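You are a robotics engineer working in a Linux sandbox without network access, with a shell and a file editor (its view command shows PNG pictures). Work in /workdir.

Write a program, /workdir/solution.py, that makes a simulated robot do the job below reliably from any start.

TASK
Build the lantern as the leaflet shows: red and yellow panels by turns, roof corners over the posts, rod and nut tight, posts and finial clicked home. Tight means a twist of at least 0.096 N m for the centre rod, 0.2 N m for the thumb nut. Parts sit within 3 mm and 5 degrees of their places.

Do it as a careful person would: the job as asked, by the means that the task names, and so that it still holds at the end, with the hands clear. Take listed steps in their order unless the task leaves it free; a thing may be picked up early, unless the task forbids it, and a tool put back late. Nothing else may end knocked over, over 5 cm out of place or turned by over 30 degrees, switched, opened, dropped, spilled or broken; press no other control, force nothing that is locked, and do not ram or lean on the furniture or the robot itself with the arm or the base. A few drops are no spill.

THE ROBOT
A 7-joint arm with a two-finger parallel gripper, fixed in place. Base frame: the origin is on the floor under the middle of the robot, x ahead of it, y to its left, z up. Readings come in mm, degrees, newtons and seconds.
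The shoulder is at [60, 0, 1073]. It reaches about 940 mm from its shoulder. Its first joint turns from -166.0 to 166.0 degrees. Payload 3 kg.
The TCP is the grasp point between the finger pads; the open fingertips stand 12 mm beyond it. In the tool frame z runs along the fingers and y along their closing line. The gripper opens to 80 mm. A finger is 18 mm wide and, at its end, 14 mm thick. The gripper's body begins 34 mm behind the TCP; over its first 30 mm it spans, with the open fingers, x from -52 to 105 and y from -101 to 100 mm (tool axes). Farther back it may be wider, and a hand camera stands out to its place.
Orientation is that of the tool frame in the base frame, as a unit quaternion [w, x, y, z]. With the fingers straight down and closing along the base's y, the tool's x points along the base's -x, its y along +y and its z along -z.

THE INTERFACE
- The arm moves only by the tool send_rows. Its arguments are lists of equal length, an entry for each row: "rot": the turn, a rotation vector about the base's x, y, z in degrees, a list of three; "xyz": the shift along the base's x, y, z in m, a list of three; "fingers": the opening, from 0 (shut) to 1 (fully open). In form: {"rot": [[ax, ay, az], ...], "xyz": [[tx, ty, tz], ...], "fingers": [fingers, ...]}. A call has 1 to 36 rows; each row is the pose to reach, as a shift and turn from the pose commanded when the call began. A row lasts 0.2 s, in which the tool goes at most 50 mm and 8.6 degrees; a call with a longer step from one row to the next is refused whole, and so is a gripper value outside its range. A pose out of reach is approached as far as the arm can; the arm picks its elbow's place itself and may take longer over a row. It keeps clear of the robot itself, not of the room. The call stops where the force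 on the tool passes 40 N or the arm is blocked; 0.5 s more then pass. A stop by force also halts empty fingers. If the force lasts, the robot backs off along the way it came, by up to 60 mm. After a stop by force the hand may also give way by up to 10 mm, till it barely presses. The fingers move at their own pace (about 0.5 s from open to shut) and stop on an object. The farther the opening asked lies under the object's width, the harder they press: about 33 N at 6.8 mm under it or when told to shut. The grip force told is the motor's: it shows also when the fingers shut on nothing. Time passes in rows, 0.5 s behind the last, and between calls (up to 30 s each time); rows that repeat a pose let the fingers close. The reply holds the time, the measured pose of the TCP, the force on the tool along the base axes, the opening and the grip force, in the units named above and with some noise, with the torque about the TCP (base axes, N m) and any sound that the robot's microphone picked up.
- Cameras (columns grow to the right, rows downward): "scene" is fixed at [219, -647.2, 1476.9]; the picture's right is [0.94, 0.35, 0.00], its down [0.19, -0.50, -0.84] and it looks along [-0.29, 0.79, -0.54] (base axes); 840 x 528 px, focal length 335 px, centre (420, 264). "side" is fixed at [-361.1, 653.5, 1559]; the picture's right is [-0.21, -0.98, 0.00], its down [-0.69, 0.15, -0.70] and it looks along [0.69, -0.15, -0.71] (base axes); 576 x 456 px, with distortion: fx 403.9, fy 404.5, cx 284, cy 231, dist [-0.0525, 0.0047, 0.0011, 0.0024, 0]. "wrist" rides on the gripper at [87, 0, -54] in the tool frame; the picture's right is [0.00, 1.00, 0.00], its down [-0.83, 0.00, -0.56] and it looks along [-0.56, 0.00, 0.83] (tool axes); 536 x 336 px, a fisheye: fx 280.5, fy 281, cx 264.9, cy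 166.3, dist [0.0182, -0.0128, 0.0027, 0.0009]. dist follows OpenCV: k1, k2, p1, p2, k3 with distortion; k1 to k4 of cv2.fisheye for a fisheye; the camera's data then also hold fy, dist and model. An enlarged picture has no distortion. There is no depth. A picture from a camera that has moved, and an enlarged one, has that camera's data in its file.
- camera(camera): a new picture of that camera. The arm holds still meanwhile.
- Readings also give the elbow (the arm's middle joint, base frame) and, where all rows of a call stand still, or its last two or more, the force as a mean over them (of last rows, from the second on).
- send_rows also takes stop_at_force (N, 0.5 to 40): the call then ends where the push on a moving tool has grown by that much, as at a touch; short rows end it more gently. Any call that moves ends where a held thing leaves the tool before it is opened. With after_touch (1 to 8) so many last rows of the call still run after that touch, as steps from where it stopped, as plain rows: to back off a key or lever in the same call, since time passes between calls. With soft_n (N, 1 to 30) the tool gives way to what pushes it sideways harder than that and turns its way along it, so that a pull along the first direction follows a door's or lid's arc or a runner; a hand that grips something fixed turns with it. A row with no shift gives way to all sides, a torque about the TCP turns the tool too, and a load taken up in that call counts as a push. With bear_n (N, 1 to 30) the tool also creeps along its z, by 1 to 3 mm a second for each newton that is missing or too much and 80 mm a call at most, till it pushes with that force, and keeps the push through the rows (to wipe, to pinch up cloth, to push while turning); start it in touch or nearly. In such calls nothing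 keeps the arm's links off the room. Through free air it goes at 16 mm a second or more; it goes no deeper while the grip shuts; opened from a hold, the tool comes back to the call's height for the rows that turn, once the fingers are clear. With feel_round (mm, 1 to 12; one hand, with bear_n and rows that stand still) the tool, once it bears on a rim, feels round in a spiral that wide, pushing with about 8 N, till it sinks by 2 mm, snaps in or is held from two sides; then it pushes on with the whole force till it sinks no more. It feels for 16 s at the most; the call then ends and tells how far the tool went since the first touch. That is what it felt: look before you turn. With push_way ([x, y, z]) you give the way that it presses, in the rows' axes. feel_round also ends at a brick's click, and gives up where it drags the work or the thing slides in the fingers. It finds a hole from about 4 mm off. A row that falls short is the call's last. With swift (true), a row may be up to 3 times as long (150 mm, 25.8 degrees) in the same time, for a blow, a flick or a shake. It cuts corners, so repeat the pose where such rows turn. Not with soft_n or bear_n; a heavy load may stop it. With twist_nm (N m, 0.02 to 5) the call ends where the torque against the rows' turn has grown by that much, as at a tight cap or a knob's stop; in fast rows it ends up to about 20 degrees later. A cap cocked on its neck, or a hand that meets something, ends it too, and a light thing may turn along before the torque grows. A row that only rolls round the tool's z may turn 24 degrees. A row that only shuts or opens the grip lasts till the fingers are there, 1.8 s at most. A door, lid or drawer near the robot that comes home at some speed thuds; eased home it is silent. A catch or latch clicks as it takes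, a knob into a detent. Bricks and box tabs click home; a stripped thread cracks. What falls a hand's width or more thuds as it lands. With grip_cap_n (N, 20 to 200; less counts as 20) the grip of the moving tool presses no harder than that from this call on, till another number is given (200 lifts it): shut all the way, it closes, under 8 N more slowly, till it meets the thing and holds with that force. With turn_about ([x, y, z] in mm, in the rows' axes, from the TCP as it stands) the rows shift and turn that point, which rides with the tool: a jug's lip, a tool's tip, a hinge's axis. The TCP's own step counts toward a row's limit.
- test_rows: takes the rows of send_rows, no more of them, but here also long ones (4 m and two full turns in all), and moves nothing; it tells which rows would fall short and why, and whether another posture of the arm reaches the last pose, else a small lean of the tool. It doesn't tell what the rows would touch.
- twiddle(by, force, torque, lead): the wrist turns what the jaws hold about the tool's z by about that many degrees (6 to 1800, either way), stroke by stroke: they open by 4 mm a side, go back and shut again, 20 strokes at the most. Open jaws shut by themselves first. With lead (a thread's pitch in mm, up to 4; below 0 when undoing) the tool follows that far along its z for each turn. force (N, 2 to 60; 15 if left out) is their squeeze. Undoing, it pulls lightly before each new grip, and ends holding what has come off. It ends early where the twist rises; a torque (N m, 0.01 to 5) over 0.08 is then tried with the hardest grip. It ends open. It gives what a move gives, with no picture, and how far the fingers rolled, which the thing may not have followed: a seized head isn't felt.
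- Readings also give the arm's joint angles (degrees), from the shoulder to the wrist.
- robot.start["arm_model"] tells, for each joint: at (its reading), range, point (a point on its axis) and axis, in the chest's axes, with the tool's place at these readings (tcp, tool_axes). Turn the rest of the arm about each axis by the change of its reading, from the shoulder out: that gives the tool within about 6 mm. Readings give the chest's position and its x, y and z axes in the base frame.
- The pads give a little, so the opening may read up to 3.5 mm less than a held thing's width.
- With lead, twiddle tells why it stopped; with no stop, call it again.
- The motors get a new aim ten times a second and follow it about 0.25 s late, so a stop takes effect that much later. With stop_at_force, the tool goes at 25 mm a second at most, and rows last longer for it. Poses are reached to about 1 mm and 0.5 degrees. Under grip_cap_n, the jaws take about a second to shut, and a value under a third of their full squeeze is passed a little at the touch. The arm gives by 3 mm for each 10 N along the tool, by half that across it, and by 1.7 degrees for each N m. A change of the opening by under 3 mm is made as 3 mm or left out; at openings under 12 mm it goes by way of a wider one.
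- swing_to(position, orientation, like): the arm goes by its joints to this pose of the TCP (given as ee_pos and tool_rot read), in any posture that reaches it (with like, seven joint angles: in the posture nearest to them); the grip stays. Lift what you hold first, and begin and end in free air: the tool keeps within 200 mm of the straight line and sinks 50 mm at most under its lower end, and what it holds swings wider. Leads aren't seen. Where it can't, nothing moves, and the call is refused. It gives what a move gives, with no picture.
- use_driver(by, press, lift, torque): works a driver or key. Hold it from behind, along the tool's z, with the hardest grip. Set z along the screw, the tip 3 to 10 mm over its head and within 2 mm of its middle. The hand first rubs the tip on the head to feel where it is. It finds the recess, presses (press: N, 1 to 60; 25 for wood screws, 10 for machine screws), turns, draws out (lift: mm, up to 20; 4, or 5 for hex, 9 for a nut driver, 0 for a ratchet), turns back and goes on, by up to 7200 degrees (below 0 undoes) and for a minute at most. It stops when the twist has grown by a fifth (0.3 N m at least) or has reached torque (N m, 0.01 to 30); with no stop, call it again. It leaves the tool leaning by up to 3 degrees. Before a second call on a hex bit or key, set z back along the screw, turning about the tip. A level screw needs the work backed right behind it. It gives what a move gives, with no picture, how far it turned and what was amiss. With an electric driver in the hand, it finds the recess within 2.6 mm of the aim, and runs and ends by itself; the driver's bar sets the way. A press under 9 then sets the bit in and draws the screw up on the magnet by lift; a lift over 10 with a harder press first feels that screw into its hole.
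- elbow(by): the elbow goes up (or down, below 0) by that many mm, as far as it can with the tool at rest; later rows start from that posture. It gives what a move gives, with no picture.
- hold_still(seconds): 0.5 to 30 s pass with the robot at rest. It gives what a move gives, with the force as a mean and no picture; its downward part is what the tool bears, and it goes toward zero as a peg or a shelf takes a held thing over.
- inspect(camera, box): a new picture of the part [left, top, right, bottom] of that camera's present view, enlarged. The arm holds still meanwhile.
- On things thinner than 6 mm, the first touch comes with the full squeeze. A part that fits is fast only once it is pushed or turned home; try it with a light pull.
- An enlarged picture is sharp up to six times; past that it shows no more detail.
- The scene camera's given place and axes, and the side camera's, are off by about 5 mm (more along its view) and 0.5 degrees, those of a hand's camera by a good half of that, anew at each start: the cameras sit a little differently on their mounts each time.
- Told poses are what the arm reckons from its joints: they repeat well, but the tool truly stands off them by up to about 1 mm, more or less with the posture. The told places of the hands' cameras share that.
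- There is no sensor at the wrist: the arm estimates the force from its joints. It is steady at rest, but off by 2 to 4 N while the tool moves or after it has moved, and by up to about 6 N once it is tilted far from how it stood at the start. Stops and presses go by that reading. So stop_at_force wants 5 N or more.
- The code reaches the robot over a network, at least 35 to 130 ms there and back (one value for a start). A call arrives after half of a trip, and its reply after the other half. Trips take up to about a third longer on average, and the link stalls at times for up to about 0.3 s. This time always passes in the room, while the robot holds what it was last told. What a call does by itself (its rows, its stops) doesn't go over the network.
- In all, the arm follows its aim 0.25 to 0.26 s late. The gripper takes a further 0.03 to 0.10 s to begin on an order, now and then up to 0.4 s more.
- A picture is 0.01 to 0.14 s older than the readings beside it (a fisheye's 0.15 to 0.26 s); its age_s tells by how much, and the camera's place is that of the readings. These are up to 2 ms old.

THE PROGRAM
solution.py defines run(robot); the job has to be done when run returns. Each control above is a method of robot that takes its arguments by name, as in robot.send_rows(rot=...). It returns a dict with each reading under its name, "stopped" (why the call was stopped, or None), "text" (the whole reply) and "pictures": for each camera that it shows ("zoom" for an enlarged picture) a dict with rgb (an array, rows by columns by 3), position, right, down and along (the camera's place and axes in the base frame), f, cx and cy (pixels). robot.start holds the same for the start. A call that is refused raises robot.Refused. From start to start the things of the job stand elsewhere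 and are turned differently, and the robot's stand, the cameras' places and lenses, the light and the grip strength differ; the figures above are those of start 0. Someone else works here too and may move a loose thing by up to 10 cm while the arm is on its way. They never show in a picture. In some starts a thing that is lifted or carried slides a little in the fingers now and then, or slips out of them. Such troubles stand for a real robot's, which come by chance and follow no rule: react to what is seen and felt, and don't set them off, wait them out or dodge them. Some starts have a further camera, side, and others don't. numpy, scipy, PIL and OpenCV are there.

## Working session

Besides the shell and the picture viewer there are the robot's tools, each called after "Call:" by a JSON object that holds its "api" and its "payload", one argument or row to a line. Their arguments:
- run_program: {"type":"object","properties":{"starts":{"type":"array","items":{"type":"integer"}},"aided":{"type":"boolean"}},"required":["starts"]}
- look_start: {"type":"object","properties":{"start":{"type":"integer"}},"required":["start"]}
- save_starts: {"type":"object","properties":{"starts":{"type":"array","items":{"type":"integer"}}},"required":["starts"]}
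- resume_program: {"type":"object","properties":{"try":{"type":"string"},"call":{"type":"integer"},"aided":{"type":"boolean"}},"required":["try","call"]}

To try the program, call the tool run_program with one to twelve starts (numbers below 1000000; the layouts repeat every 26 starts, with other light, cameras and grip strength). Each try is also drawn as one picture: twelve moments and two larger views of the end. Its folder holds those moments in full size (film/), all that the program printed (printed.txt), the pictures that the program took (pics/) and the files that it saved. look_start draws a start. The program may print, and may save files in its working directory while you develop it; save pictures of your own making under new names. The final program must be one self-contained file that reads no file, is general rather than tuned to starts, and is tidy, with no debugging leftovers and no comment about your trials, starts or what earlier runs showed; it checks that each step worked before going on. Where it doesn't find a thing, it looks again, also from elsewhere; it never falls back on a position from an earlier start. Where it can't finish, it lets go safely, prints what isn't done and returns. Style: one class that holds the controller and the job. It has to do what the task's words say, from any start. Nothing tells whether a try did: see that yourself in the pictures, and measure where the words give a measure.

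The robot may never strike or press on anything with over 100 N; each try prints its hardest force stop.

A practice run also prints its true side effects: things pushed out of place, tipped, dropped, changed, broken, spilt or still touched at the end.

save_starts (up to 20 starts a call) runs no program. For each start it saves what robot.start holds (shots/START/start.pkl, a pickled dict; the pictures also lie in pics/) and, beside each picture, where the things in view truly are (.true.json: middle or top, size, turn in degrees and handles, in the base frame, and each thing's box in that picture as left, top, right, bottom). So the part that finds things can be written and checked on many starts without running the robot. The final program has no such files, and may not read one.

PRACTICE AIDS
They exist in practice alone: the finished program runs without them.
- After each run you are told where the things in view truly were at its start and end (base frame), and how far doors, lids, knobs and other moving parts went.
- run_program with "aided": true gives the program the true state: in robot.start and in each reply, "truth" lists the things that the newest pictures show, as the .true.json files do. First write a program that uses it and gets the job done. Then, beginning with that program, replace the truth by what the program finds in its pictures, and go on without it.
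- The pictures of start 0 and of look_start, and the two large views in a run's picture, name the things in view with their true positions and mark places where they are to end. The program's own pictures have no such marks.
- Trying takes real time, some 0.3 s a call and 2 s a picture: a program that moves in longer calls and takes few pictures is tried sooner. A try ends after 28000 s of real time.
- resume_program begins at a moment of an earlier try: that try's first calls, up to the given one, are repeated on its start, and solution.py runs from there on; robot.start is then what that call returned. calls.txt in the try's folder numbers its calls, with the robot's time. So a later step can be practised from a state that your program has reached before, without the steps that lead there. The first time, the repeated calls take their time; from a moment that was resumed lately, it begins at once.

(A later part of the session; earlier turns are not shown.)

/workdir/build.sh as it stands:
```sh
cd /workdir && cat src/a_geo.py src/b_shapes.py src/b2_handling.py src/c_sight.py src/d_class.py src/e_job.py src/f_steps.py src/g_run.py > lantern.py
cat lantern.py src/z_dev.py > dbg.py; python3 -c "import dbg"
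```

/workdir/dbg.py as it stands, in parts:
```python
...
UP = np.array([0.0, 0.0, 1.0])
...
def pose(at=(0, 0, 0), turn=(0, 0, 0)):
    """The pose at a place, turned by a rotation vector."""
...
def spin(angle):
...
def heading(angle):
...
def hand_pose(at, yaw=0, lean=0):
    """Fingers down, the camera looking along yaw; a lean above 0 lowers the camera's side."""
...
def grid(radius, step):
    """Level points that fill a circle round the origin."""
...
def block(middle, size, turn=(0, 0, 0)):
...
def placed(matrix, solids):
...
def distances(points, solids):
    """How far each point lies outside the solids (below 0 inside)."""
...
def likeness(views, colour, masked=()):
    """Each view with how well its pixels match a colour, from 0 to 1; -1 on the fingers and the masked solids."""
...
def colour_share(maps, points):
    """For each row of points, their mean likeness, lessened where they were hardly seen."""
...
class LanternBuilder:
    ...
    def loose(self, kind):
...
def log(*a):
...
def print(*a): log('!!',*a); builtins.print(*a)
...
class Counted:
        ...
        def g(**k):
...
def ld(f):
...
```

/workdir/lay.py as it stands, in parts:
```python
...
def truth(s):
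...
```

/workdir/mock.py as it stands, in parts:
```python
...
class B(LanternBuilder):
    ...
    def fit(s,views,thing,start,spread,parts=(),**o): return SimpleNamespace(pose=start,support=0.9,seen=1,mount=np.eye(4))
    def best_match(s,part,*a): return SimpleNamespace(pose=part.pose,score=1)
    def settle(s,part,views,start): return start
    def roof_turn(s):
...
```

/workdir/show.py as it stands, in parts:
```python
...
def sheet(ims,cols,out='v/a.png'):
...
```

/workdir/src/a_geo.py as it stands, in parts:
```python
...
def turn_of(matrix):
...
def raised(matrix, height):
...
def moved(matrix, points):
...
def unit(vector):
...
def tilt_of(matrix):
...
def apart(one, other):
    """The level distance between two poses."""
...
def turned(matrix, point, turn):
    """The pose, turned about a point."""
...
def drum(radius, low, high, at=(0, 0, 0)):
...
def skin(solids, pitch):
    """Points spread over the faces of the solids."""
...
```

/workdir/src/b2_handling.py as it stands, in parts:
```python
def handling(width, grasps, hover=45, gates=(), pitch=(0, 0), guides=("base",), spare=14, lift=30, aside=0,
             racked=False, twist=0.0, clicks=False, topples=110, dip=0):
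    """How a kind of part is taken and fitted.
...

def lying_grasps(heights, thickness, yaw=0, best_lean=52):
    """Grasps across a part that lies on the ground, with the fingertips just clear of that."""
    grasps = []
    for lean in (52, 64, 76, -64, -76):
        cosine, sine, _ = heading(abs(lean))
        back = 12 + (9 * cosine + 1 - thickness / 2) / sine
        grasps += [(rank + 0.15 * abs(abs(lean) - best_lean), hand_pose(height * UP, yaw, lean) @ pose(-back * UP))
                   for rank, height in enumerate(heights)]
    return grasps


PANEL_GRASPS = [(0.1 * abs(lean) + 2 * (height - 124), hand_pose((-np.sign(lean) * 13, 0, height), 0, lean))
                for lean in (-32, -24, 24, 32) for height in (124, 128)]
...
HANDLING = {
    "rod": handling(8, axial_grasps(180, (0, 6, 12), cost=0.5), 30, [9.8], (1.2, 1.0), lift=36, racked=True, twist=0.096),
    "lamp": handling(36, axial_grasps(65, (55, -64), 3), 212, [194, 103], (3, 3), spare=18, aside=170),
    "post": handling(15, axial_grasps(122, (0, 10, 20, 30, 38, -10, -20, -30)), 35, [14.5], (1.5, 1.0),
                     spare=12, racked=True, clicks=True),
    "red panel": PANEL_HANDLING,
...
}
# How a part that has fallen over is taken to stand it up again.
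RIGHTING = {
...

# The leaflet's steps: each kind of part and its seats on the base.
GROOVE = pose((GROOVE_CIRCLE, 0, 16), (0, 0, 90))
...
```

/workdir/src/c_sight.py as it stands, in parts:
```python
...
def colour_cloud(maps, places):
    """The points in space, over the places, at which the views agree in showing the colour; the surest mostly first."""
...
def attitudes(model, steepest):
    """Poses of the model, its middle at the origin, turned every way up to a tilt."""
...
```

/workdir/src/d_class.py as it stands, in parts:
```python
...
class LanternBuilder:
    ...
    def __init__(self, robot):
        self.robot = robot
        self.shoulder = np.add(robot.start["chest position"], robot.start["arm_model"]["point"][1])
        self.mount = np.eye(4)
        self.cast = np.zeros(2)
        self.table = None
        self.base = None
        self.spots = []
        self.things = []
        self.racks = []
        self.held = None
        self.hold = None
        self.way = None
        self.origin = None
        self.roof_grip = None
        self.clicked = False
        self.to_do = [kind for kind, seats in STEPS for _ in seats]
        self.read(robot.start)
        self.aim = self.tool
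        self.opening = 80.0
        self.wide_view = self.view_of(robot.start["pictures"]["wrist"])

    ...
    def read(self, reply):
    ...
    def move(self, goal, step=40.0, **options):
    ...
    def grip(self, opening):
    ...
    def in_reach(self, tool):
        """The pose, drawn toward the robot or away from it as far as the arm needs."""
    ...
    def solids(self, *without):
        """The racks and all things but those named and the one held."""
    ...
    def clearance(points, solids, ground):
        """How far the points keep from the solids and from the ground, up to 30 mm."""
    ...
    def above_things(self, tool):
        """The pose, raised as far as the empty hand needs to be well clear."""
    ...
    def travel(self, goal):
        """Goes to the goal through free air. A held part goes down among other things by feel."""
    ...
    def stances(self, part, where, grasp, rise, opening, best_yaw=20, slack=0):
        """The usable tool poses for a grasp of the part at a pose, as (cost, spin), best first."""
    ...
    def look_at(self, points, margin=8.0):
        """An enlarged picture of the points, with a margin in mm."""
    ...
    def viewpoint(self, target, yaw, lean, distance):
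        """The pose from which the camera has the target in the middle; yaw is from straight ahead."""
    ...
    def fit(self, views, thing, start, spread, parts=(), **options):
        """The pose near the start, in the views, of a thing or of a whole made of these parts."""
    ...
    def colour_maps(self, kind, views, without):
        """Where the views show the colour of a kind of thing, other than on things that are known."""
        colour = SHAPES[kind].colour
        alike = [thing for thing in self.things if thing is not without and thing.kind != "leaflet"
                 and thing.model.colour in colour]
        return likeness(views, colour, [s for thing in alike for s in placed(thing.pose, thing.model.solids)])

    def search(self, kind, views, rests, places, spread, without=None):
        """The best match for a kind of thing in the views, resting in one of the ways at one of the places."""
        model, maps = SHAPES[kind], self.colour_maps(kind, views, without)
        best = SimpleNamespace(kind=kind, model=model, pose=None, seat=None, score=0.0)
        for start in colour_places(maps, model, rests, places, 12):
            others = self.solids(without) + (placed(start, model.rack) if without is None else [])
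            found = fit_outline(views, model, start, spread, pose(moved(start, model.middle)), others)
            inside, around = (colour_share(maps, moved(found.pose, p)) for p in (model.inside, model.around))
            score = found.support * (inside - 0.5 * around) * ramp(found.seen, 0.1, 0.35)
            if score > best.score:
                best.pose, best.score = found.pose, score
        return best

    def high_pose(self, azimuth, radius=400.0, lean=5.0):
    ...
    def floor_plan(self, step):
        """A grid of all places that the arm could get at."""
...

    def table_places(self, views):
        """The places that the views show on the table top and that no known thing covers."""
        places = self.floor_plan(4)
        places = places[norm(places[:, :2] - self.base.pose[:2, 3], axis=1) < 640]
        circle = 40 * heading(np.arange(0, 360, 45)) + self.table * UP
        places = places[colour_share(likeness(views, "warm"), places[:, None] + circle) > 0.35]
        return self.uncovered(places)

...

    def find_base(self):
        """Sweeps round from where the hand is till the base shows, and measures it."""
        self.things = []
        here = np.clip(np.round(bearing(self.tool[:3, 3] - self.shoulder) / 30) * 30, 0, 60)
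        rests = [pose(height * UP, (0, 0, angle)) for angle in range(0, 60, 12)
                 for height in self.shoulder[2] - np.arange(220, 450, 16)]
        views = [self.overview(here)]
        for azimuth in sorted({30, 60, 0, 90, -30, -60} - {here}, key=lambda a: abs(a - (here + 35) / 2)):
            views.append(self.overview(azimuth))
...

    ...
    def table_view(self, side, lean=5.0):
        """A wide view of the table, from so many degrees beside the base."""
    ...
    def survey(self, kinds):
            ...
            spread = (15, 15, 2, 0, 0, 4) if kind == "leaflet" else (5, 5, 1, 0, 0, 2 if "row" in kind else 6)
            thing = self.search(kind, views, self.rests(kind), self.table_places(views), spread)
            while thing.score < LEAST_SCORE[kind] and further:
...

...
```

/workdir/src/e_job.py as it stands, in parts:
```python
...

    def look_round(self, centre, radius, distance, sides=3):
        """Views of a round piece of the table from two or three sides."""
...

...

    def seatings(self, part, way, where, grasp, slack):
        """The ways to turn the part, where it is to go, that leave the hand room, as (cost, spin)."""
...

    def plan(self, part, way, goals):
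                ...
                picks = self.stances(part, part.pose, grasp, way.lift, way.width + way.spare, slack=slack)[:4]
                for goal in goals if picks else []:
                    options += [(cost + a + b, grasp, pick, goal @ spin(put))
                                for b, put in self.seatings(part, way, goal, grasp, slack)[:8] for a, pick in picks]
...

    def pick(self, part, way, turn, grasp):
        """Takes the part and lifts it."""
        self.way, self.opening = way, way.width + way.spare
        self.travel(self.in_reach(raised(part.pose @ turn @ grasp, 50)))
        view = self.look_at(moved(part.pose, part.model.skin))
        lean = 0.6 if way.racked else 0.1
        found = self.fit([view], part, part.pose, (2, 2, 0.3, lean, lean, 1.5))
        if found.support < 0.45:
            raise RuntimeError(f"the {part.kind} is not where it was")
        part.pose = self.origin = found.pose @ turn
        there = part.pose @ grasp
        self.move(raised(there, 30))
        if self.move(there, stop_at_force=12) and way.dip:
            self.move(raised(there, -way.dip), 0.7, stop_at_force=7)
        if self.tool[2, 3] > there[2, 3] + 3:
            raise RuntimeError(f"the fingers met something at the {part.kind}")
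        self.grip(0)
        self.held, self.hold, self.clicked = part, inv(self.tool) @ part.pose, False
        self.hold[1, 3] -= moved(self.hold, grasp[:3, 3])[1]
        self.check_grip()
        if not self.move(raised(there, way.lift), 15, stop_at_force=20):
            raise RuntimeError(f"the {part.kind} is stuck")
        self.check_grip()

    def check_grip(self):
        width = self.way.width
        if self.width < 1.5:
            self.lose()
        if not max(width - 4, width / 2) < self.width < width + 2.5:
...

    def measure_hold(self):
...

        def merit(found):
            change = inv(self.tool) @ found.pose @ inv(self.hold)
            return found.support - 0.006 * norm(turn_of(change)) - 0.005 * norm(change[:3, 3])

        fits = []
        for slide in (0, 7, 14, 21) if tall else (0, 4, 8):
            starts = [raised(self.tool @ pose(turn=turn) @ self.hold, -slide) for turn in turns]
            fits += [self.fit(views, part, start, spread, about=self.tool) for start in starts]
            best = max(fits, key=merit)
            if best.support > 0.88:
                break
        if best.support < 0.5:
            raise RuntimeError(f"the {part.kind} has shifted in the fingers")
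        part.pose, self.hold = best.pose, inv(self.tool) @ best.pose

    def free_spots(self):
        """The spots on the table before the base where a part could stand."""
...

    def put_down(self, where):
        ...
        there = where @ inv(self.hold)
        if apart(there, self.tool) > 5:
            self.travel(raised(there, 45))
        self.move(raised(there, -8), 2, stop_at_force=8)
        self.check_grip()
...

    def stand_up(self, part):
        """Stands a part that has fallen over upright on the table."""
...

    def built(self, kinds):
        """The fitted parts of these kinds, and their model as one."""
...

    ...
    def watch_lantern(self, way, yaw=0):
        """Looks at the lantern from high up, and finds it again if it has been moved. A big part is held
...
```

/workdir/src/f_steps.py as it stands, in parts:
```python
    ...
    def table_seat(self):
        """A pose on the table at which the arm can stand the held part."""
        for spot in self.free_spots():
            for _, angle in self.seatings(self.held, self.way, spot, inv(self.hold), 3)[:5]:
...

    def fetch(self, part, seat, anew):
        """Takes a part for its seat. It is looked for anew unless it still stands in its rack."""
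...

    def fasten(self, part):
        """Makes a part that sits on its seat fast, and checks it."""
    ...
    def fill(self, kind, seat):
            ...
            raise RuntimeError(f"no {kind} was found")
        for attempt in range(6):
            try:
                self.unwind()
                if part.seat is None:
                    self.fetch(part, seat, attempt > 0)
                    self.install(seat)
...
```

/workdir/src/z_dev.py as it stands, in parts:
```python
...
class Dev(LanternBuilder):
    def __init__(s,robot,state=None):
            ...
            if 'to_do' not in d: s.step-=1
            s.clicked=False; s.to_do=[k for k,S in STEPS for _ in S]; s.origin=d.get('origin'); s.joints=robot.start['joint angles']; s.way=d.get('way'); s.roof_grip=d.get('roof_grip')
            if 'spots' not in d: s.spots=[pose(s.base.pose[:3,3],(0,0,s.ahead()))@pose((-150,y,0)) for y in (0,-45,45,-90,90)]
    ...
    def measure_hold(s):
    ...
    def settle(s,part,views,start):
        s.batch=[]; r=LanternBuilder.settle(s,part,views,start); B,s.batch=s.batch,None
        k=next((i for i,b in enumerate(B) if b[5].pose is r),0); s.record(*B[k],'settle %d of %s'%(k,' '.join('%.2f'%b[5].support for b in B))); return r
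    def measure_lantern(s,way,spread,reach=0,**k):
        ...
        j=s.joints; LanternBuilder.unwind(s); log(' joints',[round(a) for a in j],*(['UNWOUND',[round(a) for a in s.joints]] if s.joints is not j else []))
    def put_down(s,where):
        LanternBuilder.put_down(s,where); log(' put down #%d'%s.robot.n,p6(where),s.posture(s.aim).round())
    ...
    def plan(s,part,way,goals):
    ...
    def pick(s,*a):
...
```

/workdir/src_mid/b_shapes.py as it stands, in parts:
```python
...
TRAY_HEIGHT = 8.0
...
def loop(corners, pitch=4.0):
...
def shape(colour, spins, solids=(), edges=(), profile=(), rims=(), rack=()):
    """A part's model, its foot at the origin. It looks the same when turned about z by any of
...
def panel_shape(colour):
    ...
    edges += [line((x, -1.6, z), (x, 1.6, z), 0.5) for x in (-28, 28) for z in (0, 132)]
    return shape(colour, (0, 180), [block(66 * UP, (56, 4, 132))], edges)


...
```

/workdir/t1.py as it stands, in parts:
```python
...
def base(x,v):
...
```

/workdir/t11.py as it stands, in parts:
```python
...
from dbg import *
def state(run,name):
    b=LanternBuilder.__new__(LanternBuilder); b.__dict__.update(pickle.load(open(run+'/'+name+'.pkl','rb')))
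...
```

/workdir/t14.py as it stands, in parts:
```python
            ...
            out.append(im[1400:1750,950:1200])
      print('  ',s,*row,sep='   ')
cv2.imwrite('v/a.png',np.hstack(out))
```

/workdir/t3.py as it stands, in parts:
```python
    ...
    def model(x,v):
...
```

View /workdir/v/a.png

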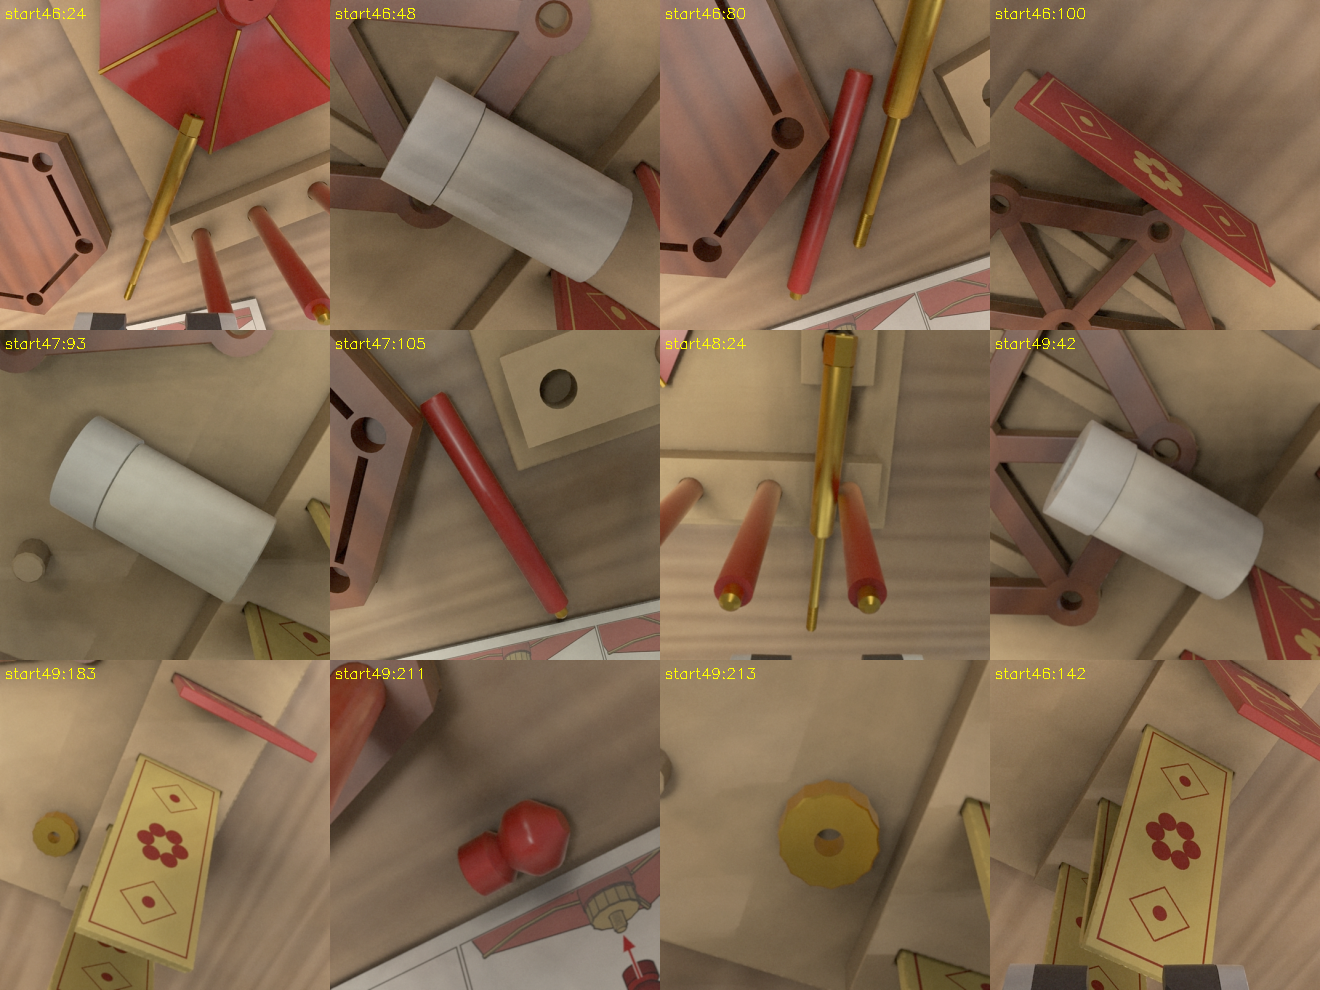

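```bash
cd /workdir; sed -i "s/print('  ',s,\*row,sep='   ')/print('  ',s,'   '.join(row))/" t14.py; python3 t14.py
```

```text
92 true [ -1.2  -0.5 -15.1]
   7 0.87 [  0.5  -0.1 -15.7] 1.9   0.79 [ -1.8  -0.1 -10.6] 2.8
   14 0.98 [ -0.5  -0.1 -16.4] 0.3   0.93 [  0.7  -0.1 -17.2] 1.1
   21 0.97 [ -0.6  -0.1 -16.3] 0.2   0.99 [ -0.5  -0.1 -16.4] 0.3
94 true [ -2.1  -0.2 -15.1]
   7 0.85 [ -1.2   0.2 -12.9] 2.1   0.84 [ -0.5   0.2 -13.3] 2.6
   14 0.94 [ -0.5   0.3 -16.4] 0.6   0.88 [  0.4   0.3 -17.1] 1.2
   21 0.95 [ -0.7   0.3 -16.4] 0.4   0.94 [ -0.5   0.3 -16.4] 0.5
96 true [  0.5   0.4 -14. ]
   7 0.92 [  0.8   0.3 -11.8] 0.6   0.87 [ 0.1  0.3 -9.3] 1.5
   14 0.98 [  2.1   0.4 -16.1] -1.0   0.93 [  0.7   0.3 -11.8] 0.5
   21 0.99 [  1.6   0.4 -15.9] -1.4   0.65 [  1.    0.4 -20.2] 0.1
```

View /workdir/v/a.png

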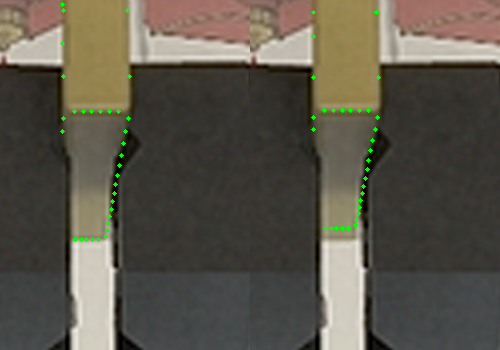

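```bash
cd /workdir; python3 - <<'E'
def sub(f,a,b,n=1):
    s=open(f).read(); assert s.count(a)>=1,(f,a); assert n==0 or s.count(a)==n,(f,a,s.count(a)); open(f,'w').write(s.replace(a,b))
def between(f,a,b,new):
    s=open(f).read(); i=s.index(a); j=s.index(b,i) if b else len(s); open(f,'w').write(s[:i]+new+s[j:])
J='src/e_job.py'; F='src/f_steps.py'; H='src/b2_handling.py'; D='src/d_class.py'; S='src/b_shapes.py'
sub(S,'''    return shape(colour, (0, 180), [block(66 * UP, (56, 4, 132))], edges)
''','''    panel = shape(colour, (0, 180), [block(66 * UP, (56, 4, 132))], edges)
    border = loop([(x, 0, z) for x, z in ((-38, -10), (38, -10), (38, 142), (-38, 142))], 4.7)[:, :3]
    panel.around = np.random.default_rng(0).permutation(border)
    return panel
''')
between(H,'def lying_grasps','PANEL_GRASPS','''def lying_grasps(heights, leans, thickness, yaw=0):
    """Grasps across a part that lies on the ground, with the fingertips just clear of that. The heights,
    and the leans from its axis, are given best first; the camera may be on either side."""
    grasps = []
    for rank, lean in enumerate(leans):
        cosine, sine, _ = np.abs(heading(lean))
        back = 12 + (9 * cosine + 1 - thickness / 2) / sine
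        grasps += [(rank + place, hand_pose(height * UP, yaw, side * lean) @ pose(-back * UP))
                   for place, height in enumerate(heights) for side in (1, -1)]
    return grasps


def rescues(width, high, anywhere, thickness=None, yaw=0, dip=0):
    """How a part that has fallen over is taken: high up, to stand it on the table again, or else
    anywhere, to lay it there first. Each way comes with the part's rests on the table."""
    thickness = thickness or width
    lying = [pose(thickness / 2 * UP, (0, 0, angle)) @ pose(turn=(0, 90, 0)) @ spin(yaw + flip) @ pose(-anywhere[0] * UP)
             for angle in range(60, 301, 30) for flip in ((0, 180) if yaw else (0,))]
    standing = handling(width, lying_grasps(high, (64, 52, 76), thickness, yaw), spare=11, dip=dip)
    shifting = handling(width, lying_grasps(anywhere, (90, 105, 75, 120, 60, 135), thickness, yaw), spare=11, dip=dip)
    return [(standing, [np.eye(4)]), (shifting, lying)]


''')
between(H,'# How a part that has fallen','# The leaflet','''PANEL_RESCUES = [(handling(4, [(0, hand_pose((-np.sign(lean) * 18, 0, 115), 0, lean)) for lean in (-70, -50, 50, 70)]), [np.eye(4)]),
                 *rescues(56, (110, 90, 70), (66, 90, 42, 114, 18), 4, 90, dip=5)]
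RESCUES = {
    "rod": rescues(15.5, (80, 100, 60), (80, 60, 100, 40, 20)),
    "lamp": rescues(36, (55,), (40, 55, 28)),
    "post": rescues(15, (110, 90, 65), (70, 90, 50, 110, 30, 125, 12)),
    "red panel": PANEL_RESCUES,
    "yellow panel": PANEL_RESCUES,
    "finial": rescues(22.5, (22,), (22,)),
}

''')
sub(D,'''        self.clicked = False
        self.to_do''','''        self.clicked = False
        self.troubles = 0
        self.dice = np.random.default_rng(0)
        self.to_do''')
sub(D,'''        alike = [thing for thing in self.things if thing is not without and thing.kind != "leaflet"
                 and thing.model.colour in colour]
''','''        alike = [thing for thing in self.things if thing is not without and thing.model.colour in colour
                 and (self.troubles or thing.kind != "leaflet")]
''')
between(D,'    def table_places','    def find_base','''    def table_places(self, views, centre, reach, without=None):
        """The places within reach of a point that the views show on the table top and that no known thing covers."""
        places = grid(reach, 4) + centre * (1, 1, 0)
        distance = norm(places[:, :2] - self.shoulder[:2], axis=1)
        places = places[(distance > 330) & (distance < 950)]
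        circle = 40 * heading(np.arange(0, 360, 45)) + self.table * UP
        places = places[colour_share(likeness(views, "warm"), places[:, None] + circle) > 0.35]
        things = [s for thing in self.things if thing is not without for s in placed(thing.pose, thing.model.solids)]
        return places[distances(places + (self.table + 12) * UP, things) > 0]

''')
E
sed -n '/def table_places/,/def find_base/p' src/d_class.py >/dev/null; echo ok
```

```text
ok
```

```bash
cd /workdir; cat > ed.py <<'E'
def sub(f,a,b,n=1):
    s=open(f).read(); assert s.count(a)>=1,(f,a); assert n==0 or s.count(a)==n,(f,a,s.count(a)); open(f,'w').write(s.replace(a,b))
def between(f,a,b,new):
    s=open(f).read(); i=s.index(a); j=s.index(b,i) if b else len(s); open(f,'w').write(s[:i]+new+s[j:])
A='src/a_geo.py'; J='src/e_job.py'; F='src/f_steps.py'; H='src/b2_handling.py'; D='src/d_class.py'; S='src/b_shapes.py'; C='src/c_sight.py'; Z='src/z_dev.py'
E
python3 - <<'E'
from ed import *
between(H,'def rescues','PANEL_GRASPS','''def rescues(width, high, anywhere, thickness=None, yaw=0, dip=0):
    """Two ways to take a part that has fallen over: high up, to stand it on the table again,
    and anywhere, to lay it there first."""
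    return [handling(width, lying_grasps(heights, leans, thickness or width, yaw), spare=11, dip=dip)
            for heights, leans in ((high, (64, 52, 76)), (anywhere, (90, 105, 75, 120, 60, 135)))]


def lying_rests(model):
    """The ways to lay a part down at the origin, other than with its top along x."""
    return [pose(model.skin[:, 1].max() * UP, (0, 0, angle)) @ pose(turn=(0, 90, 0)) @ spin(90) @ pose(-model.middle)
            for angle in range(60, 301, 30)]


''')
between(H,'PANEL_RESCUES = [','RESCUES = {\n    "rod','''PANEL_RESCUES = [handling(4, [(0, hand_pose((-np.sign(lean) * 18, 0, 115), 0, lean)) for lean in (-70, -50, 50, 70)]),
                 *rescues(56, (110, 90, 70), (66, 90, 42, 114, 18), 4, 90, dip=5)]
''')
between(D,'    def table_places','    def find_base','''    def table_places(self, views, centre, reach):
        """The places within reach of a point that the views show on the table top."""
        places = self.floor_plan(4)
        places = places[norm(places[:, :2] - centre[:2], axis=1) < reach]
        circle = 40 * heading(np.arange(0, 360, 45)) + self.table * UP
        return places[colour_share(likeness(views, "warm"), places[:, None] + circle) > 0.35]

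    def bare_places(self, views):
        """The places on the table top that no known thing covers."""
        places = self.table_places(views, self.base.pose[:3, 3], 640)
        things = [solid for thing in self.things for solid in placed(thing.pose, thing.model.solids)]
        return places[distances(places + (self.table + 12) * UP, things) > 0]

''')
sub(D,'self.table_places(views), spread)','self.bare_places(views), spread)',2)
between(J,'    def look_round','    def seatings','''    def look_round(self, centre, radius, distance):
        """Views of a round piece of the table from three sides, taken one by one as they are wanted."""
        for yaw, lean in ((-30, -8), (50, -8), (10, 25)):
            yaw += self.dice.uniform(-30, 30) * (self.troubles > 1)
            self.travel(self.above_things(self.viewpoint(centre, yaw, lean, distance)))
            yield self.look_at(centre + radius * np.vstack([np.eye(3), -np.eye(3)]))

    def best_match(self, part, views, places):
        """The best match for a loose part over the places: on a tray, on the table, or however it may have fallen."""
        rests = [raised(rest, -drop) for rest in self.rests(part.kind) for drop in (0, TRAY_HEIGHT)]
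        resting = self.search(part.kind, views, rests, places, (3, 3, 1, 1, 1, 6), part)
        leaflet = [s for thing in self.things if thing.kind == "leaflet" for s in placed(thing.pose, thing.model.solids)]
        cloud = colour_cloud(self.colour_maps(part.kind, views, part), places + self.table * UP)
        cloud = cloud[(distances(cloud, self.solids(part)) > 0) & (distances(cloud, leaflet) > 20)][:2500]
        fallen = self.search(part.kind, views, attitudes(part.model, HANDLING[part.kind].topples), cloud, (3, 3, 3, 4, 4, 4), part)
        return fallen if fallen.score > resting.score + 0.04 else resting

    def settle(self, part, views, start):
        """The best fit of a part. Most likely it stands or lies level, but it may also be tilted
        otherwise than it seemed, lie farther along, or lie the other way round."""
        middle, axes = moved(start, part.model.middle), np.vstack([start[:3, :3].T, -start[:3, :3].T])
        upmost, across = axes[axes[:, 2].argmax()], unit(np.cross(UP, start[:3, 2]))
        level = turned(start, middle, np.degrees(np.cross(upmost, UP)) * (upmost[2] > 0.996))
        fits = [(0.06, self.fit(views, part, level, (1.5, 1.5, 1, 0.3, 0.3, 2), about=pose(middle)))]
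        starts = [start]
        if tilt_of(start) > 10:
            starts += [turned(start, middle, angle * across) for angle in (-24, -12, 12, 24, 180)]
        if self.troubles:
            starts += [one @ pose(share * part.model.middle) for one in starts[::5] for share in (-0.3, -0.15, 0.15, 0.3)]
        fits += [(0, self.fit(views, part, one, (2, 2, 3, 3, 3, 3), about=pose(middle))) for one in starts]
        return max(fits, key=lambda entry: entry[0] + entry[1].support)[1]

    def measure_loose(self, part, where):
        """Looks closely for a loose part at about this pose and measures it. False where it isn't there."""
        centre, lean = moved(where, part.model.middle), 1.5 * HANDLING[part.kind].racked
        looks = self.look_round(centre, part.model.radius + (25 if self.troubles else 12), 250)
        views = [next(looks), next(looks)]
        found = self.search(part.kind, views, self.rests(part.kind), grid(12, 3) + centre * (1, 1, 0), (3, 3, 1, lean, lean, 6), part)
        if self.troubles or found.score < 0.45:
            views += looks
            found = self.best_match(part, views, grid(24, 3) + centre * (1, 1, 0))
        if found.score < 0.25:
            return False
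        found = self.settle(part, views, found.pose)
        if found.support > 0.55:
            part.pose = found.pose
        return found.support > 0.55

    def locate(self, part):
        """Finds a loose part anew: where it was, or else ever farther round."""
        if self.measure_loose(part, part.pose):
            return
        centre, refuted = moved(part.pose, part.model.middle), []
        for reach, distance in ((130, 330), (330, 430), (900, None)):
            if distance:
                views = list(self.look_round(centre, reach + part.model.radius, distance))
            else:
                views = [self.table_view(side, -5) for side in (42, 21, 0, -19, -38)]
            places = self.table_places(views, centre, reach)
            for _ in range(2):
                found = self.best_match(part, views, places[distances(places, refuted) > 0])
                if found.score < 0.2:
                    break
                if self.measure_loose(part, found.pose):
                    return
                refuted.append(drum(25, -1, 1, moved(found.pose, part.model.middle) * (1, 1, 0)))
        raise RuntimeError(f"the {part.kind} was not found")

''')
sub(J,'''                for goal in goals if picks else []:
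''','''                cost += self.dice.uniform(0, 3 * max(self.troubles - 1, 0))
                for goal in goals if picks else []:
''')
between(J,'    def pick(self','    def check_grip','''    def pick(self, part, way, turn, grasp):
        """Takes the part and lifts it; the hand comes and goes as steeply as the fingers' faces allow."""
        self.way, self.opening = way, way.width + way.spare
        closing = (part.pose @ turn @ grasp)[:3, 1]
        up = unit(UP - closing[2] * closing)
        self.travel(self.in_reach(pose(50 * up) @ part.pose @ turn @ grasp))
        view = self.look_at(moved(part.pose, part.model.skin))
        lean = 0.6 if way.racked else 0.1
        found = self.fit([view], part, part.pose, (2, 2, 0.3, lean, lean, 1.5))
        if found.support < 0.45:
            raise RuntimeError(f"the {part.kind} is not where it was")
        part.pose = self.origin = found.pose @ turn
        there = part.pose @ grasp
        self.move(pose(30 * up) @ there)
        if self.move(there, stop_at_force=12) and way.dip:
            self.move(raised(there, -way.dip), 0.7, stop_at_force=7)
        if self.tool[2, 3] > there[2, 3] + 3:
            self.move(pose(30 * up) @ there)
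            raise RuntimeError(f"the fingers met something at the {part.kind}")
        self.grip(0)
        self.held, self.hold, self.clicked = part, inv(self.tool) @ part.pose, False
        self.hold[1, 3] -= moved(self.hold, grasp[:3, 3])[1]
        self.check_grip()
        if not self.move(pose(way.lift * up) @ there, 15, stop_at_force=20):
            raise RuntimeError(f"the {part.kind} is stuck")
        self.check_grip()

''')
between(J,'        def merit(found)','        if best.support < 0.5:','''        def merit(found):
            change = inv(self.tool) @ found.pose @ inv(self.hold)
            shift = change[:3, 3] @ self.hold[:3, :3]
            return found.support - 0.006 * (norm(turn_of(change)) + norm(shift * (1, 1, 0.6)))

        fits = []
        for slide in (0, 7, 14, 21) if tall else (0, 4, 8):
            starts = [self.tool @ pose(turn=turn) @ self.hold @ pose(-slide * UP) for turn in turns]
            fits += [self.fit(views, part, start, spread, about=self.tool) for start in starts]
            best = max(fits, key=merit)
            if merit(best) > 0.92:
                break
''')
between(J,'    def free_spots','    def put_down','''    def free_spots(self, part, rests):
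        """The poses in which the part could rest on the bare table before the base."""
        goals = [spot @ rest for spot in self.spots for rest in rests]
        return [goal for goal in goals if self.clearance(moved(goal, part.model.skin), self.solids(part), -np.inf) > 18]

''')
between(J,'    def stand_up','    def built','''    def handy_spots(self, part, way):
        """The best poses on the table in which to lay the part, so as to take it from there in this way."""
        options = [(cost + extra, goal) for goal in self.free_spots(part, lying_rests(part.model))
                   for extra, grasp in way.grasps[::3] for cost, _ in self.stances(part, goal, grasp, way.lift, way.width + way.spare)[:1]]
        return [goal for _, goal in sorted(options, key=lambda option: option[0])[:12:4]]

    def rescue(self, part):
        """Stands a part that has fallen over on the table; where it can't be taken for that, lays it there first."""
        ways = RESCUES.get(part.kind, [])
        for way in ways:
            goals = self.handy_spots(part, ways[-2]) if way is ways[-1] else self.free_spots(part, [np.eye(4)])[:3]
            choice = self.plan(part, way, goals)
            if choice:
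                self.pick(part, way, *choice[:2])
                if "panel" in part.kind and way is not ways[-1]:
                    self.travel(raised(choice[2] @ inv(self.hold), 45))
                    self.measure_hold()
                return self.put_down(choice[2])
        raise RuntimeError(f"the arm finds no way to take the {part.kind}")

''')
sub(J,'''        if apart(there, self.tool) > 5:
            self.travel(raised(there, 45))
''','''        if apart(there, self.tool) > 1.5 or norm(turn_of(there @ inv(self.tool))) > 1:
            self.travel(raised(there, 45))
''')
sub(F,'for spot in self.free_spots():','for spot in self.free_spots(self.held, [np.eye(4)]):')
between(F,'    def fetch','    def fasten','''    def fetch(self, part, seat):
        """Takes a part for its seat. It is looked for anew unless it stands untouched in its rack."""
        way = HANDLING[part.kind]
        if way.aside:
            self.watch_lantern(way)
        for _ in range(4):
            if self.troubles or not way.racked:
                self.locate(part)
            choice = self.plan(part, way, [self.base.pose @ seat])
            if choice:
                return self.pick(part, way, *choice[:2])
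            if self.troubles:
                self.rescue(part)
            self.troubles = max(self.troubles, 1)
        raise RuntimeError(f"the {part.kind} does not stay upright")

''')
sub(F,'''        for attempt in range(6):
            try:
''','''        for self.troubles in range(6):
            try:
''')
sub(F,'self.fetch(part, seat, attempt > 0)','self.fetch(part, seat)')
sub(F,'''        for self.troubles in range(6):
            try:
''','''        for attempt in range(6):
            self.troubles = attempt
            try:
''')
sub(Z,"b[5].pose is r),0)","b[5] is r),0)")
sub(Z,"s.way=d.get('way');","s.way=d.get('way'); s.troubles=0; s.dice=np.random.default_rng(0);")
sub('mock.py',"def best_match(s,part,*a): return SimpleNamespace(pose=part.pose,score=1)","def search(s,kind,v,r,p,sp,part): return SimpleNamespace(pose=part.pose,score=1)")
sub('mock.py',"def settle(s,part,views,start): return start","def settle(s,part,views,start): return SimpleNamespace(pose=start,support=1)")
sub('t11.py',"    return b\n","    b.troubles=0; b.dice=np.random.default_rng(0)\n    return b\n")
E
bash build.sh; sed -i 's/starts = \[raised.*//' t13.py; python3 t13.py | sed 's/np.float64//g' | grep yellow; OMP_NUM_THREADS=1 python3 mock.py 0 21 | cut -c1-200
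```

```text
92 ('yellow panel', [457.0, 368.0, 1061.0], -137.0, 39) [ 456.56  368.14 1059.58] 39.3940297695838
94 ('yellow panel', [499.0, 344.0, 1062.0], -102.0, 40) [ 498.56  344.42 1060.09] 39.693416477388574
96 ('yellow panel', [435.0, 415.0, 1062.0], -172.0, 38) [ 434.57  414.94 1060.07] 37.613274304788604
0 {'stretch': (715, 'post'), '-rad': (-365, 'rod'), 'yaw': (138, 'rod'), '-yaw': (100, 'rod'), '-room': (0, 'post', ['fill', 'install', 'push_home', 'lower', 'lower', 'move', 'send'], array([ 5., -9.,
21 {'stretch': (714, 'red panel'), '-rad': (-319, 'rod'), 'yaw': (140, 'nut'), '-yaw': (100, 'rod'), '-room': (0, 'post', ['fill', 'install', 'push_home', 'lower', 'lower', 'move', 'send'], array([-0.
```

```bash
cd /workdir; cat > t16.py <<'E'
from t11 import *
def sets(run,step,limit):
    n=0; drop=None; seen=set(); out=[]
    for l in open(run+'/log.txt'):
        if l.startswith('--- step'): n=int(l.split()[2])
        if n!=step: continue
        m=re.search(r'DEV DROP .* from \[(\S+) (\S+) ',l)
        if m: drop=np.array([float(m.group(1)),float(m.group(2)),0])
        m=re.match(r' search(\d+) #(\d+)',l)
        if m and drop is not None and m.group(2) not in seen: seen.add(m.group(2)); out.append((int(m.group(1)),int(m.group(2))))
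    return drop,out[:limit]
for a in sys.argv[1:]:
    r,step,*rest=a.split(':'); run='runs/'+r; step=int(step); b=state(run,'step%02d'%min(step,6)); b.troubles=1; b.held=None
    TR={int(l.split()[0]):eval(l.split(' ',1)[1]) for l in open(run+'/truth.txt')}
    drop,S=sets(run,step,int(rest[0]) if rest else 5); print(a,drop)
    for k,n in S:
        d=ld(run+'/fit%03d.pkl'%k); V=d['views']; part=min(b.loose(d['kind']),key=lambda t:apart(t.pose,pose(b.shoulder))); t=time.time()
        if len(V)==2: continue
        wide=V[0].fisheye is not None
        if wide: P=b.table_places(V,drop,900 if len(V)>3 else 330)
        else:
            # point nearest to all optical axes
            A=sum(np.eye(3)-np.outer(v.camera[:3,2],v.camera[:3,2]) for v in V); c=np.linalg.solve(A,sum((np.eye(3)-np.outer(v.camera[:3,2],v.camera[:3,2]))@v.camera[:3,3] for v in V))
            dist=norm(c-V[0].camera[:3,3]); P=grid(24,3)+c*(1,1,0) if dist<290 else b.table_places(V,c,130); wide=dist>=290
        f=b.best_match(part,V,P); s=''
        if f.pose is not None:
            if not wide: g=b.settle(part,V,f.pose); f.pose=g.pose; s='settled %.2f'%g.support
            c=moved(f.pose,part.model.middle); L=[x for m in TR if abs(m-n)<30 and m>S[0][1] for x in TR[m] if part.kind in x[0]]; T=min(L,key=lambda x:norm(x[1]-c)) if L else None
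            s+=' %s tilt %.0f'%(c.round(),tilt_of(f.pose))+(' true-fit %s tilt %d'%((T[1]-c).round(),T[3]) if T else '')
        print('  ',k,len(V),'wide' if wide else 'near','%.2f'%f.score,s,'%.0fs'%(time.time()-t),flush=True)
E
export OMP_NUM_THREADS=1; (python3 t16.py 040_start47:2:6 040_start47:4:6 040_start47:7:7 040_start46:1:3 > m1.txt 2>&1 & python3 t16.py 040_start48:2:5 040_start48:4:6 040_start49:4:6 040_start46:3:4 > m2.txt 2>&1; wait); cat m1.txt m2.txt
```

```text
040_start47:2:6 [545.  187.3   0. ]
Traceback (most recent call last):
  File "/workdir/t16.py", line 30, in <module>
    print('  ',k,len(V),'wide' if wide else 'near','%.2f'%f.score,s,'%.0fs'%(time.time()-t),flush=True)
    ~~~~~^^^^^^^^^^^^^^^^^^^^^^^^^^^^^^^^^^^^^^^^^^^^^^^^^^^^^^^^^^^^^^^^^^^^^^^^^^^^^^^^^^^^^^^^^^^^^^
TypeError: print() got an unexpected keyword argument 'flush'
040_start48:2:5 [527.7 185.3   0. ]
Traceback (most recent call last):
  File "/workdir/t16.py", line 30, in <module>
    print('  ',k,len(V),'wide' if wide else 'near','%.2f'%f.score,s,'%.0fs'%(time.time()-t),flush=True)
    ~~~~~^^^^^^^^^^^^^^^^^^^^^^^^^^^^^^^^^^^^^^^^^^^^^^^^^^^^^^^^^^^^^^^^^^^^^^^^^^^^^^^^^^^^^^^^^^^^^^
TypeError: print() got an unexpected keyword argument 'flush'
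```

```bash
cd /workdir; sed -i 's/^def state/print=builtins.print\ndef state/' t11.py; export OMP_NUM_THREADS=1; (python3 t16.py 040_start47:2:6 040_start47:4:6 040_start47:7:7 040_start46:1:3 > m1.txt 2>&1 & python3 t16.py 040_start48:2:5 040_start48:4:6 040_start49:4:6 040_start46:3:4 > m2.txt 2>&1; wait); cat m1.txt m2.txt
```

```text
040_start47:2:6 [545.  187.3   0. ]
   36 3 wide 0.30  [672. 129. 790.] tilt 46 true-fit [ 11.  -7. -15.] tilt 75 10s
   38 3 near 0.15 settled 0.20 [680. 125. 788.] tilt 106 true-fit [  3.  -3. -13.] tilt 75 13s
   40 3 wide 0.39  [680. 109. 761.] tilt 51 true-fit [ 3. 13. 14.] tilt 75 14s
   42 3 near 0.15 settled 0.29 [737. 453. 827.] tilt 54 true-fit [ -54. -331.  -52.] tilt 75 10s
   44 5 wide 0.53  [682. 123. 777.] tilt 111 true-fit [ 1. -1. -2.] tilt 75 24s
040_start47:4:6 [511.7 356.8   0. ]
   121 3 wide 0.52  [582. 390. 741.] tilt 89 true-fit [2. 5. 1.] tilt 90 29s
   123 3 near 0.26 settled 0.42 [572. 378. 769.] tilt 87 true-fit [ 12.  17. -27.] tilt 90 31s
   125 3 wide 0.43  [580. 345. 741.] tilt 34 true-fit [ 4. 50.  1.] tilt 90 40s
   127 3 near 0.72 settled 0.91 [584. 395. 741.] tilt 90 true-fit [0. 0. 1.] tilt 90 32s
   129 5 wide 0.46  [647. 438. 806.] tilt 43 true-fit [-63. -43. -64.] tilt 90 74s
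040_start47:7:7 [385.1 412.3   0. ]
   220 3 wide 0.22  [418. 483. 759.] tilt 83 true-fit [-70. 180.  -8.] tilt 81 12s
   222 3 near 0.17 settled 0.27 [503. 336. 869.] tilt 20 true-fit [-155.  327. -118.] tilt 81 16s
   224 3 wide 0.78  [347. 663. 750.] tilt 83 true-fit [1. 0. 1.] tilt 81 22s
   225 3 near 0.61 settled 0.78 [347. 663. 750.] tilt 82 true-fit [ 1. -0.  1.] tilt 81 18s
   227 5 wide 0.78  [346. 662. 751.] tilt 83 true-fit [2. 1. 0.] tilt 81 40s
   228 3 near 0.49 settled 0.51 [346. 669. 746.] tilt 14 true-fit [ 2. -6.  5.] tilt 81 18s
040_start46:1:3 [643.9   2.4   0. ]
   20 3 wide 0.62  [783.  87. 754.] tilt 97 true-fit [0. 0. 1.] tilt 97 13s
   22 3 near 0.55 settled 0.79 [783.  87. 755.] tilt 97 true-fit [-0. -0.  0.] tilt 97 13s
040_start48:2:5 [527.7 185.3   0. ]
   48 3 wide 0.51  [645. 198. 781.] tilt 87 true-fit [1. 1. 1.] tilt 92 9s
   50 3 near 0.68 settled 0.88 [645. 198. 781.] tilt 92 true-fit [1. 1. 1.] tilt 92 13s
   52 3 wide 0.55  [647. 199. 779.] tilt 89 true-fit [-1. -0.  3.] tilt 92 14s
   54 3 near 0.35 settled 0.90 [646. 198. 781.] tilt 92 true-fit [0. 1. 1.] tilt 92 13s
040_start48:4:6 [638.9 321.8   0. ]
   101 3 wide 0.56  [656. 307. 816.] tilt 21 true-fit [-1. -1. 10.] tilt 20 26s
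   103 3 near 0.35 settled 0.83 [655. 306. 826.] tilt 160 true-fit [-0. -0.  0.] tilt 20 31s
   105 3 wide 0.56  [657. 305. 828.] tilt 20 true-fit [-2.  1. -2.] tilt 20 39s
   107 3 near 0.36 settled 0.61 [657. 311. 818.] tilt 20 true-fit [-2. -5.  8.] tilt 20 31s
   109 5 wide 0.44  [756. 385. 803.] tilt 45 true-fit [-81. -98.  11.] tilt 0 70s
040_start49:4:6 [424.1 288.8   0. ]
   91 3 wide 0.31  [589. 342. 795.] tilt 52 true-fit [ 51.   2. -30.] tilt 110 31s
   93 3 near 0.24 settled 0.41 [606. 332. 786.] tilt 36 true-fit [ 34.  12. -21.] tilt 110 34s
   95 3 wide 0.60  [630. 344. 768.] tilt 73 true-fit [10. -0. -3.] tilt 110 42s
   97 3 near 0.42 settled 0.92 [640. 345. 765.] tilt 70 true-fit [ 0. -1.  0.] tilt 110 34s
   99 5 wide 0.48  [625. 344. 770.] tilt 70 true-fit [15.  0. -5.] tilt 110 69s
040_start46:3:4 [667.4 -17.5   0. ]
   76 3 wide 0.40  [817.  20. 753.] tilt 93 true-fit [-24. 252.  67.] tilt 0 14s
   78 3 near 0.49 settled 0.66 [823.  20. 745.] tilt 90 true-fit [-30. 252.  75.] tilt 0 16s
```

```bash
cd /workdir; python3 - <<'E'
from ed import *
sub(J,'''        return max(fits, key=lambda entry: entry[0] + entry[1].support)[1]
''','''        for _ in range(20 if self.troubles else 0):
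            best = max(fits, key=lambda entry: entry[0] + entry[1].support)[1].pose
            hop = pose(self.dice.normal(0, 4, 3)) @ turned(best, middle, self.dice.normal(0, 9, 3))
            fits.append((0, self.fit(views, part, hop, (2, 2, 3, 3, 3, 3), about=pose(middle))))
        return max(fits, key=lambda entry: entry[0] + entry[1].support)[1]
''')
E
cat > t17.py <<'E'
from t11 import *
from show import sheet
b=state('runs/040_start47','step02'); b.troubles=1; part=b.loose('lamp')[0]; ims=[]
for k in (38,36):
    d=ld('runs/040_start47/fit%03d.pkl'%k)
    for v,m in b.colour_maps('lamp',d['views'],part):
        a=np.clip((v.image[:,:,::-1]/255.)**0.7*255,0,255).astype(np.uint8); g=np.repeat(((m+0.3).clip(0,1.3)/1.3*255).astype(np.uint8)[...,None],3,2)
        for x in (a,g):
            s=220/x.shape[1]; x=cv2.resize(x,None,fx=s,fy=s,interpolation=cv2.INTER_AREA); o=np.zeros((220,220,3),np.uint8); o[:x.shape[0]]=x; ims.append(o)
sheet(ims,6)
E
bash build.sh; python3 t17.py
```

```text
(no output)
```

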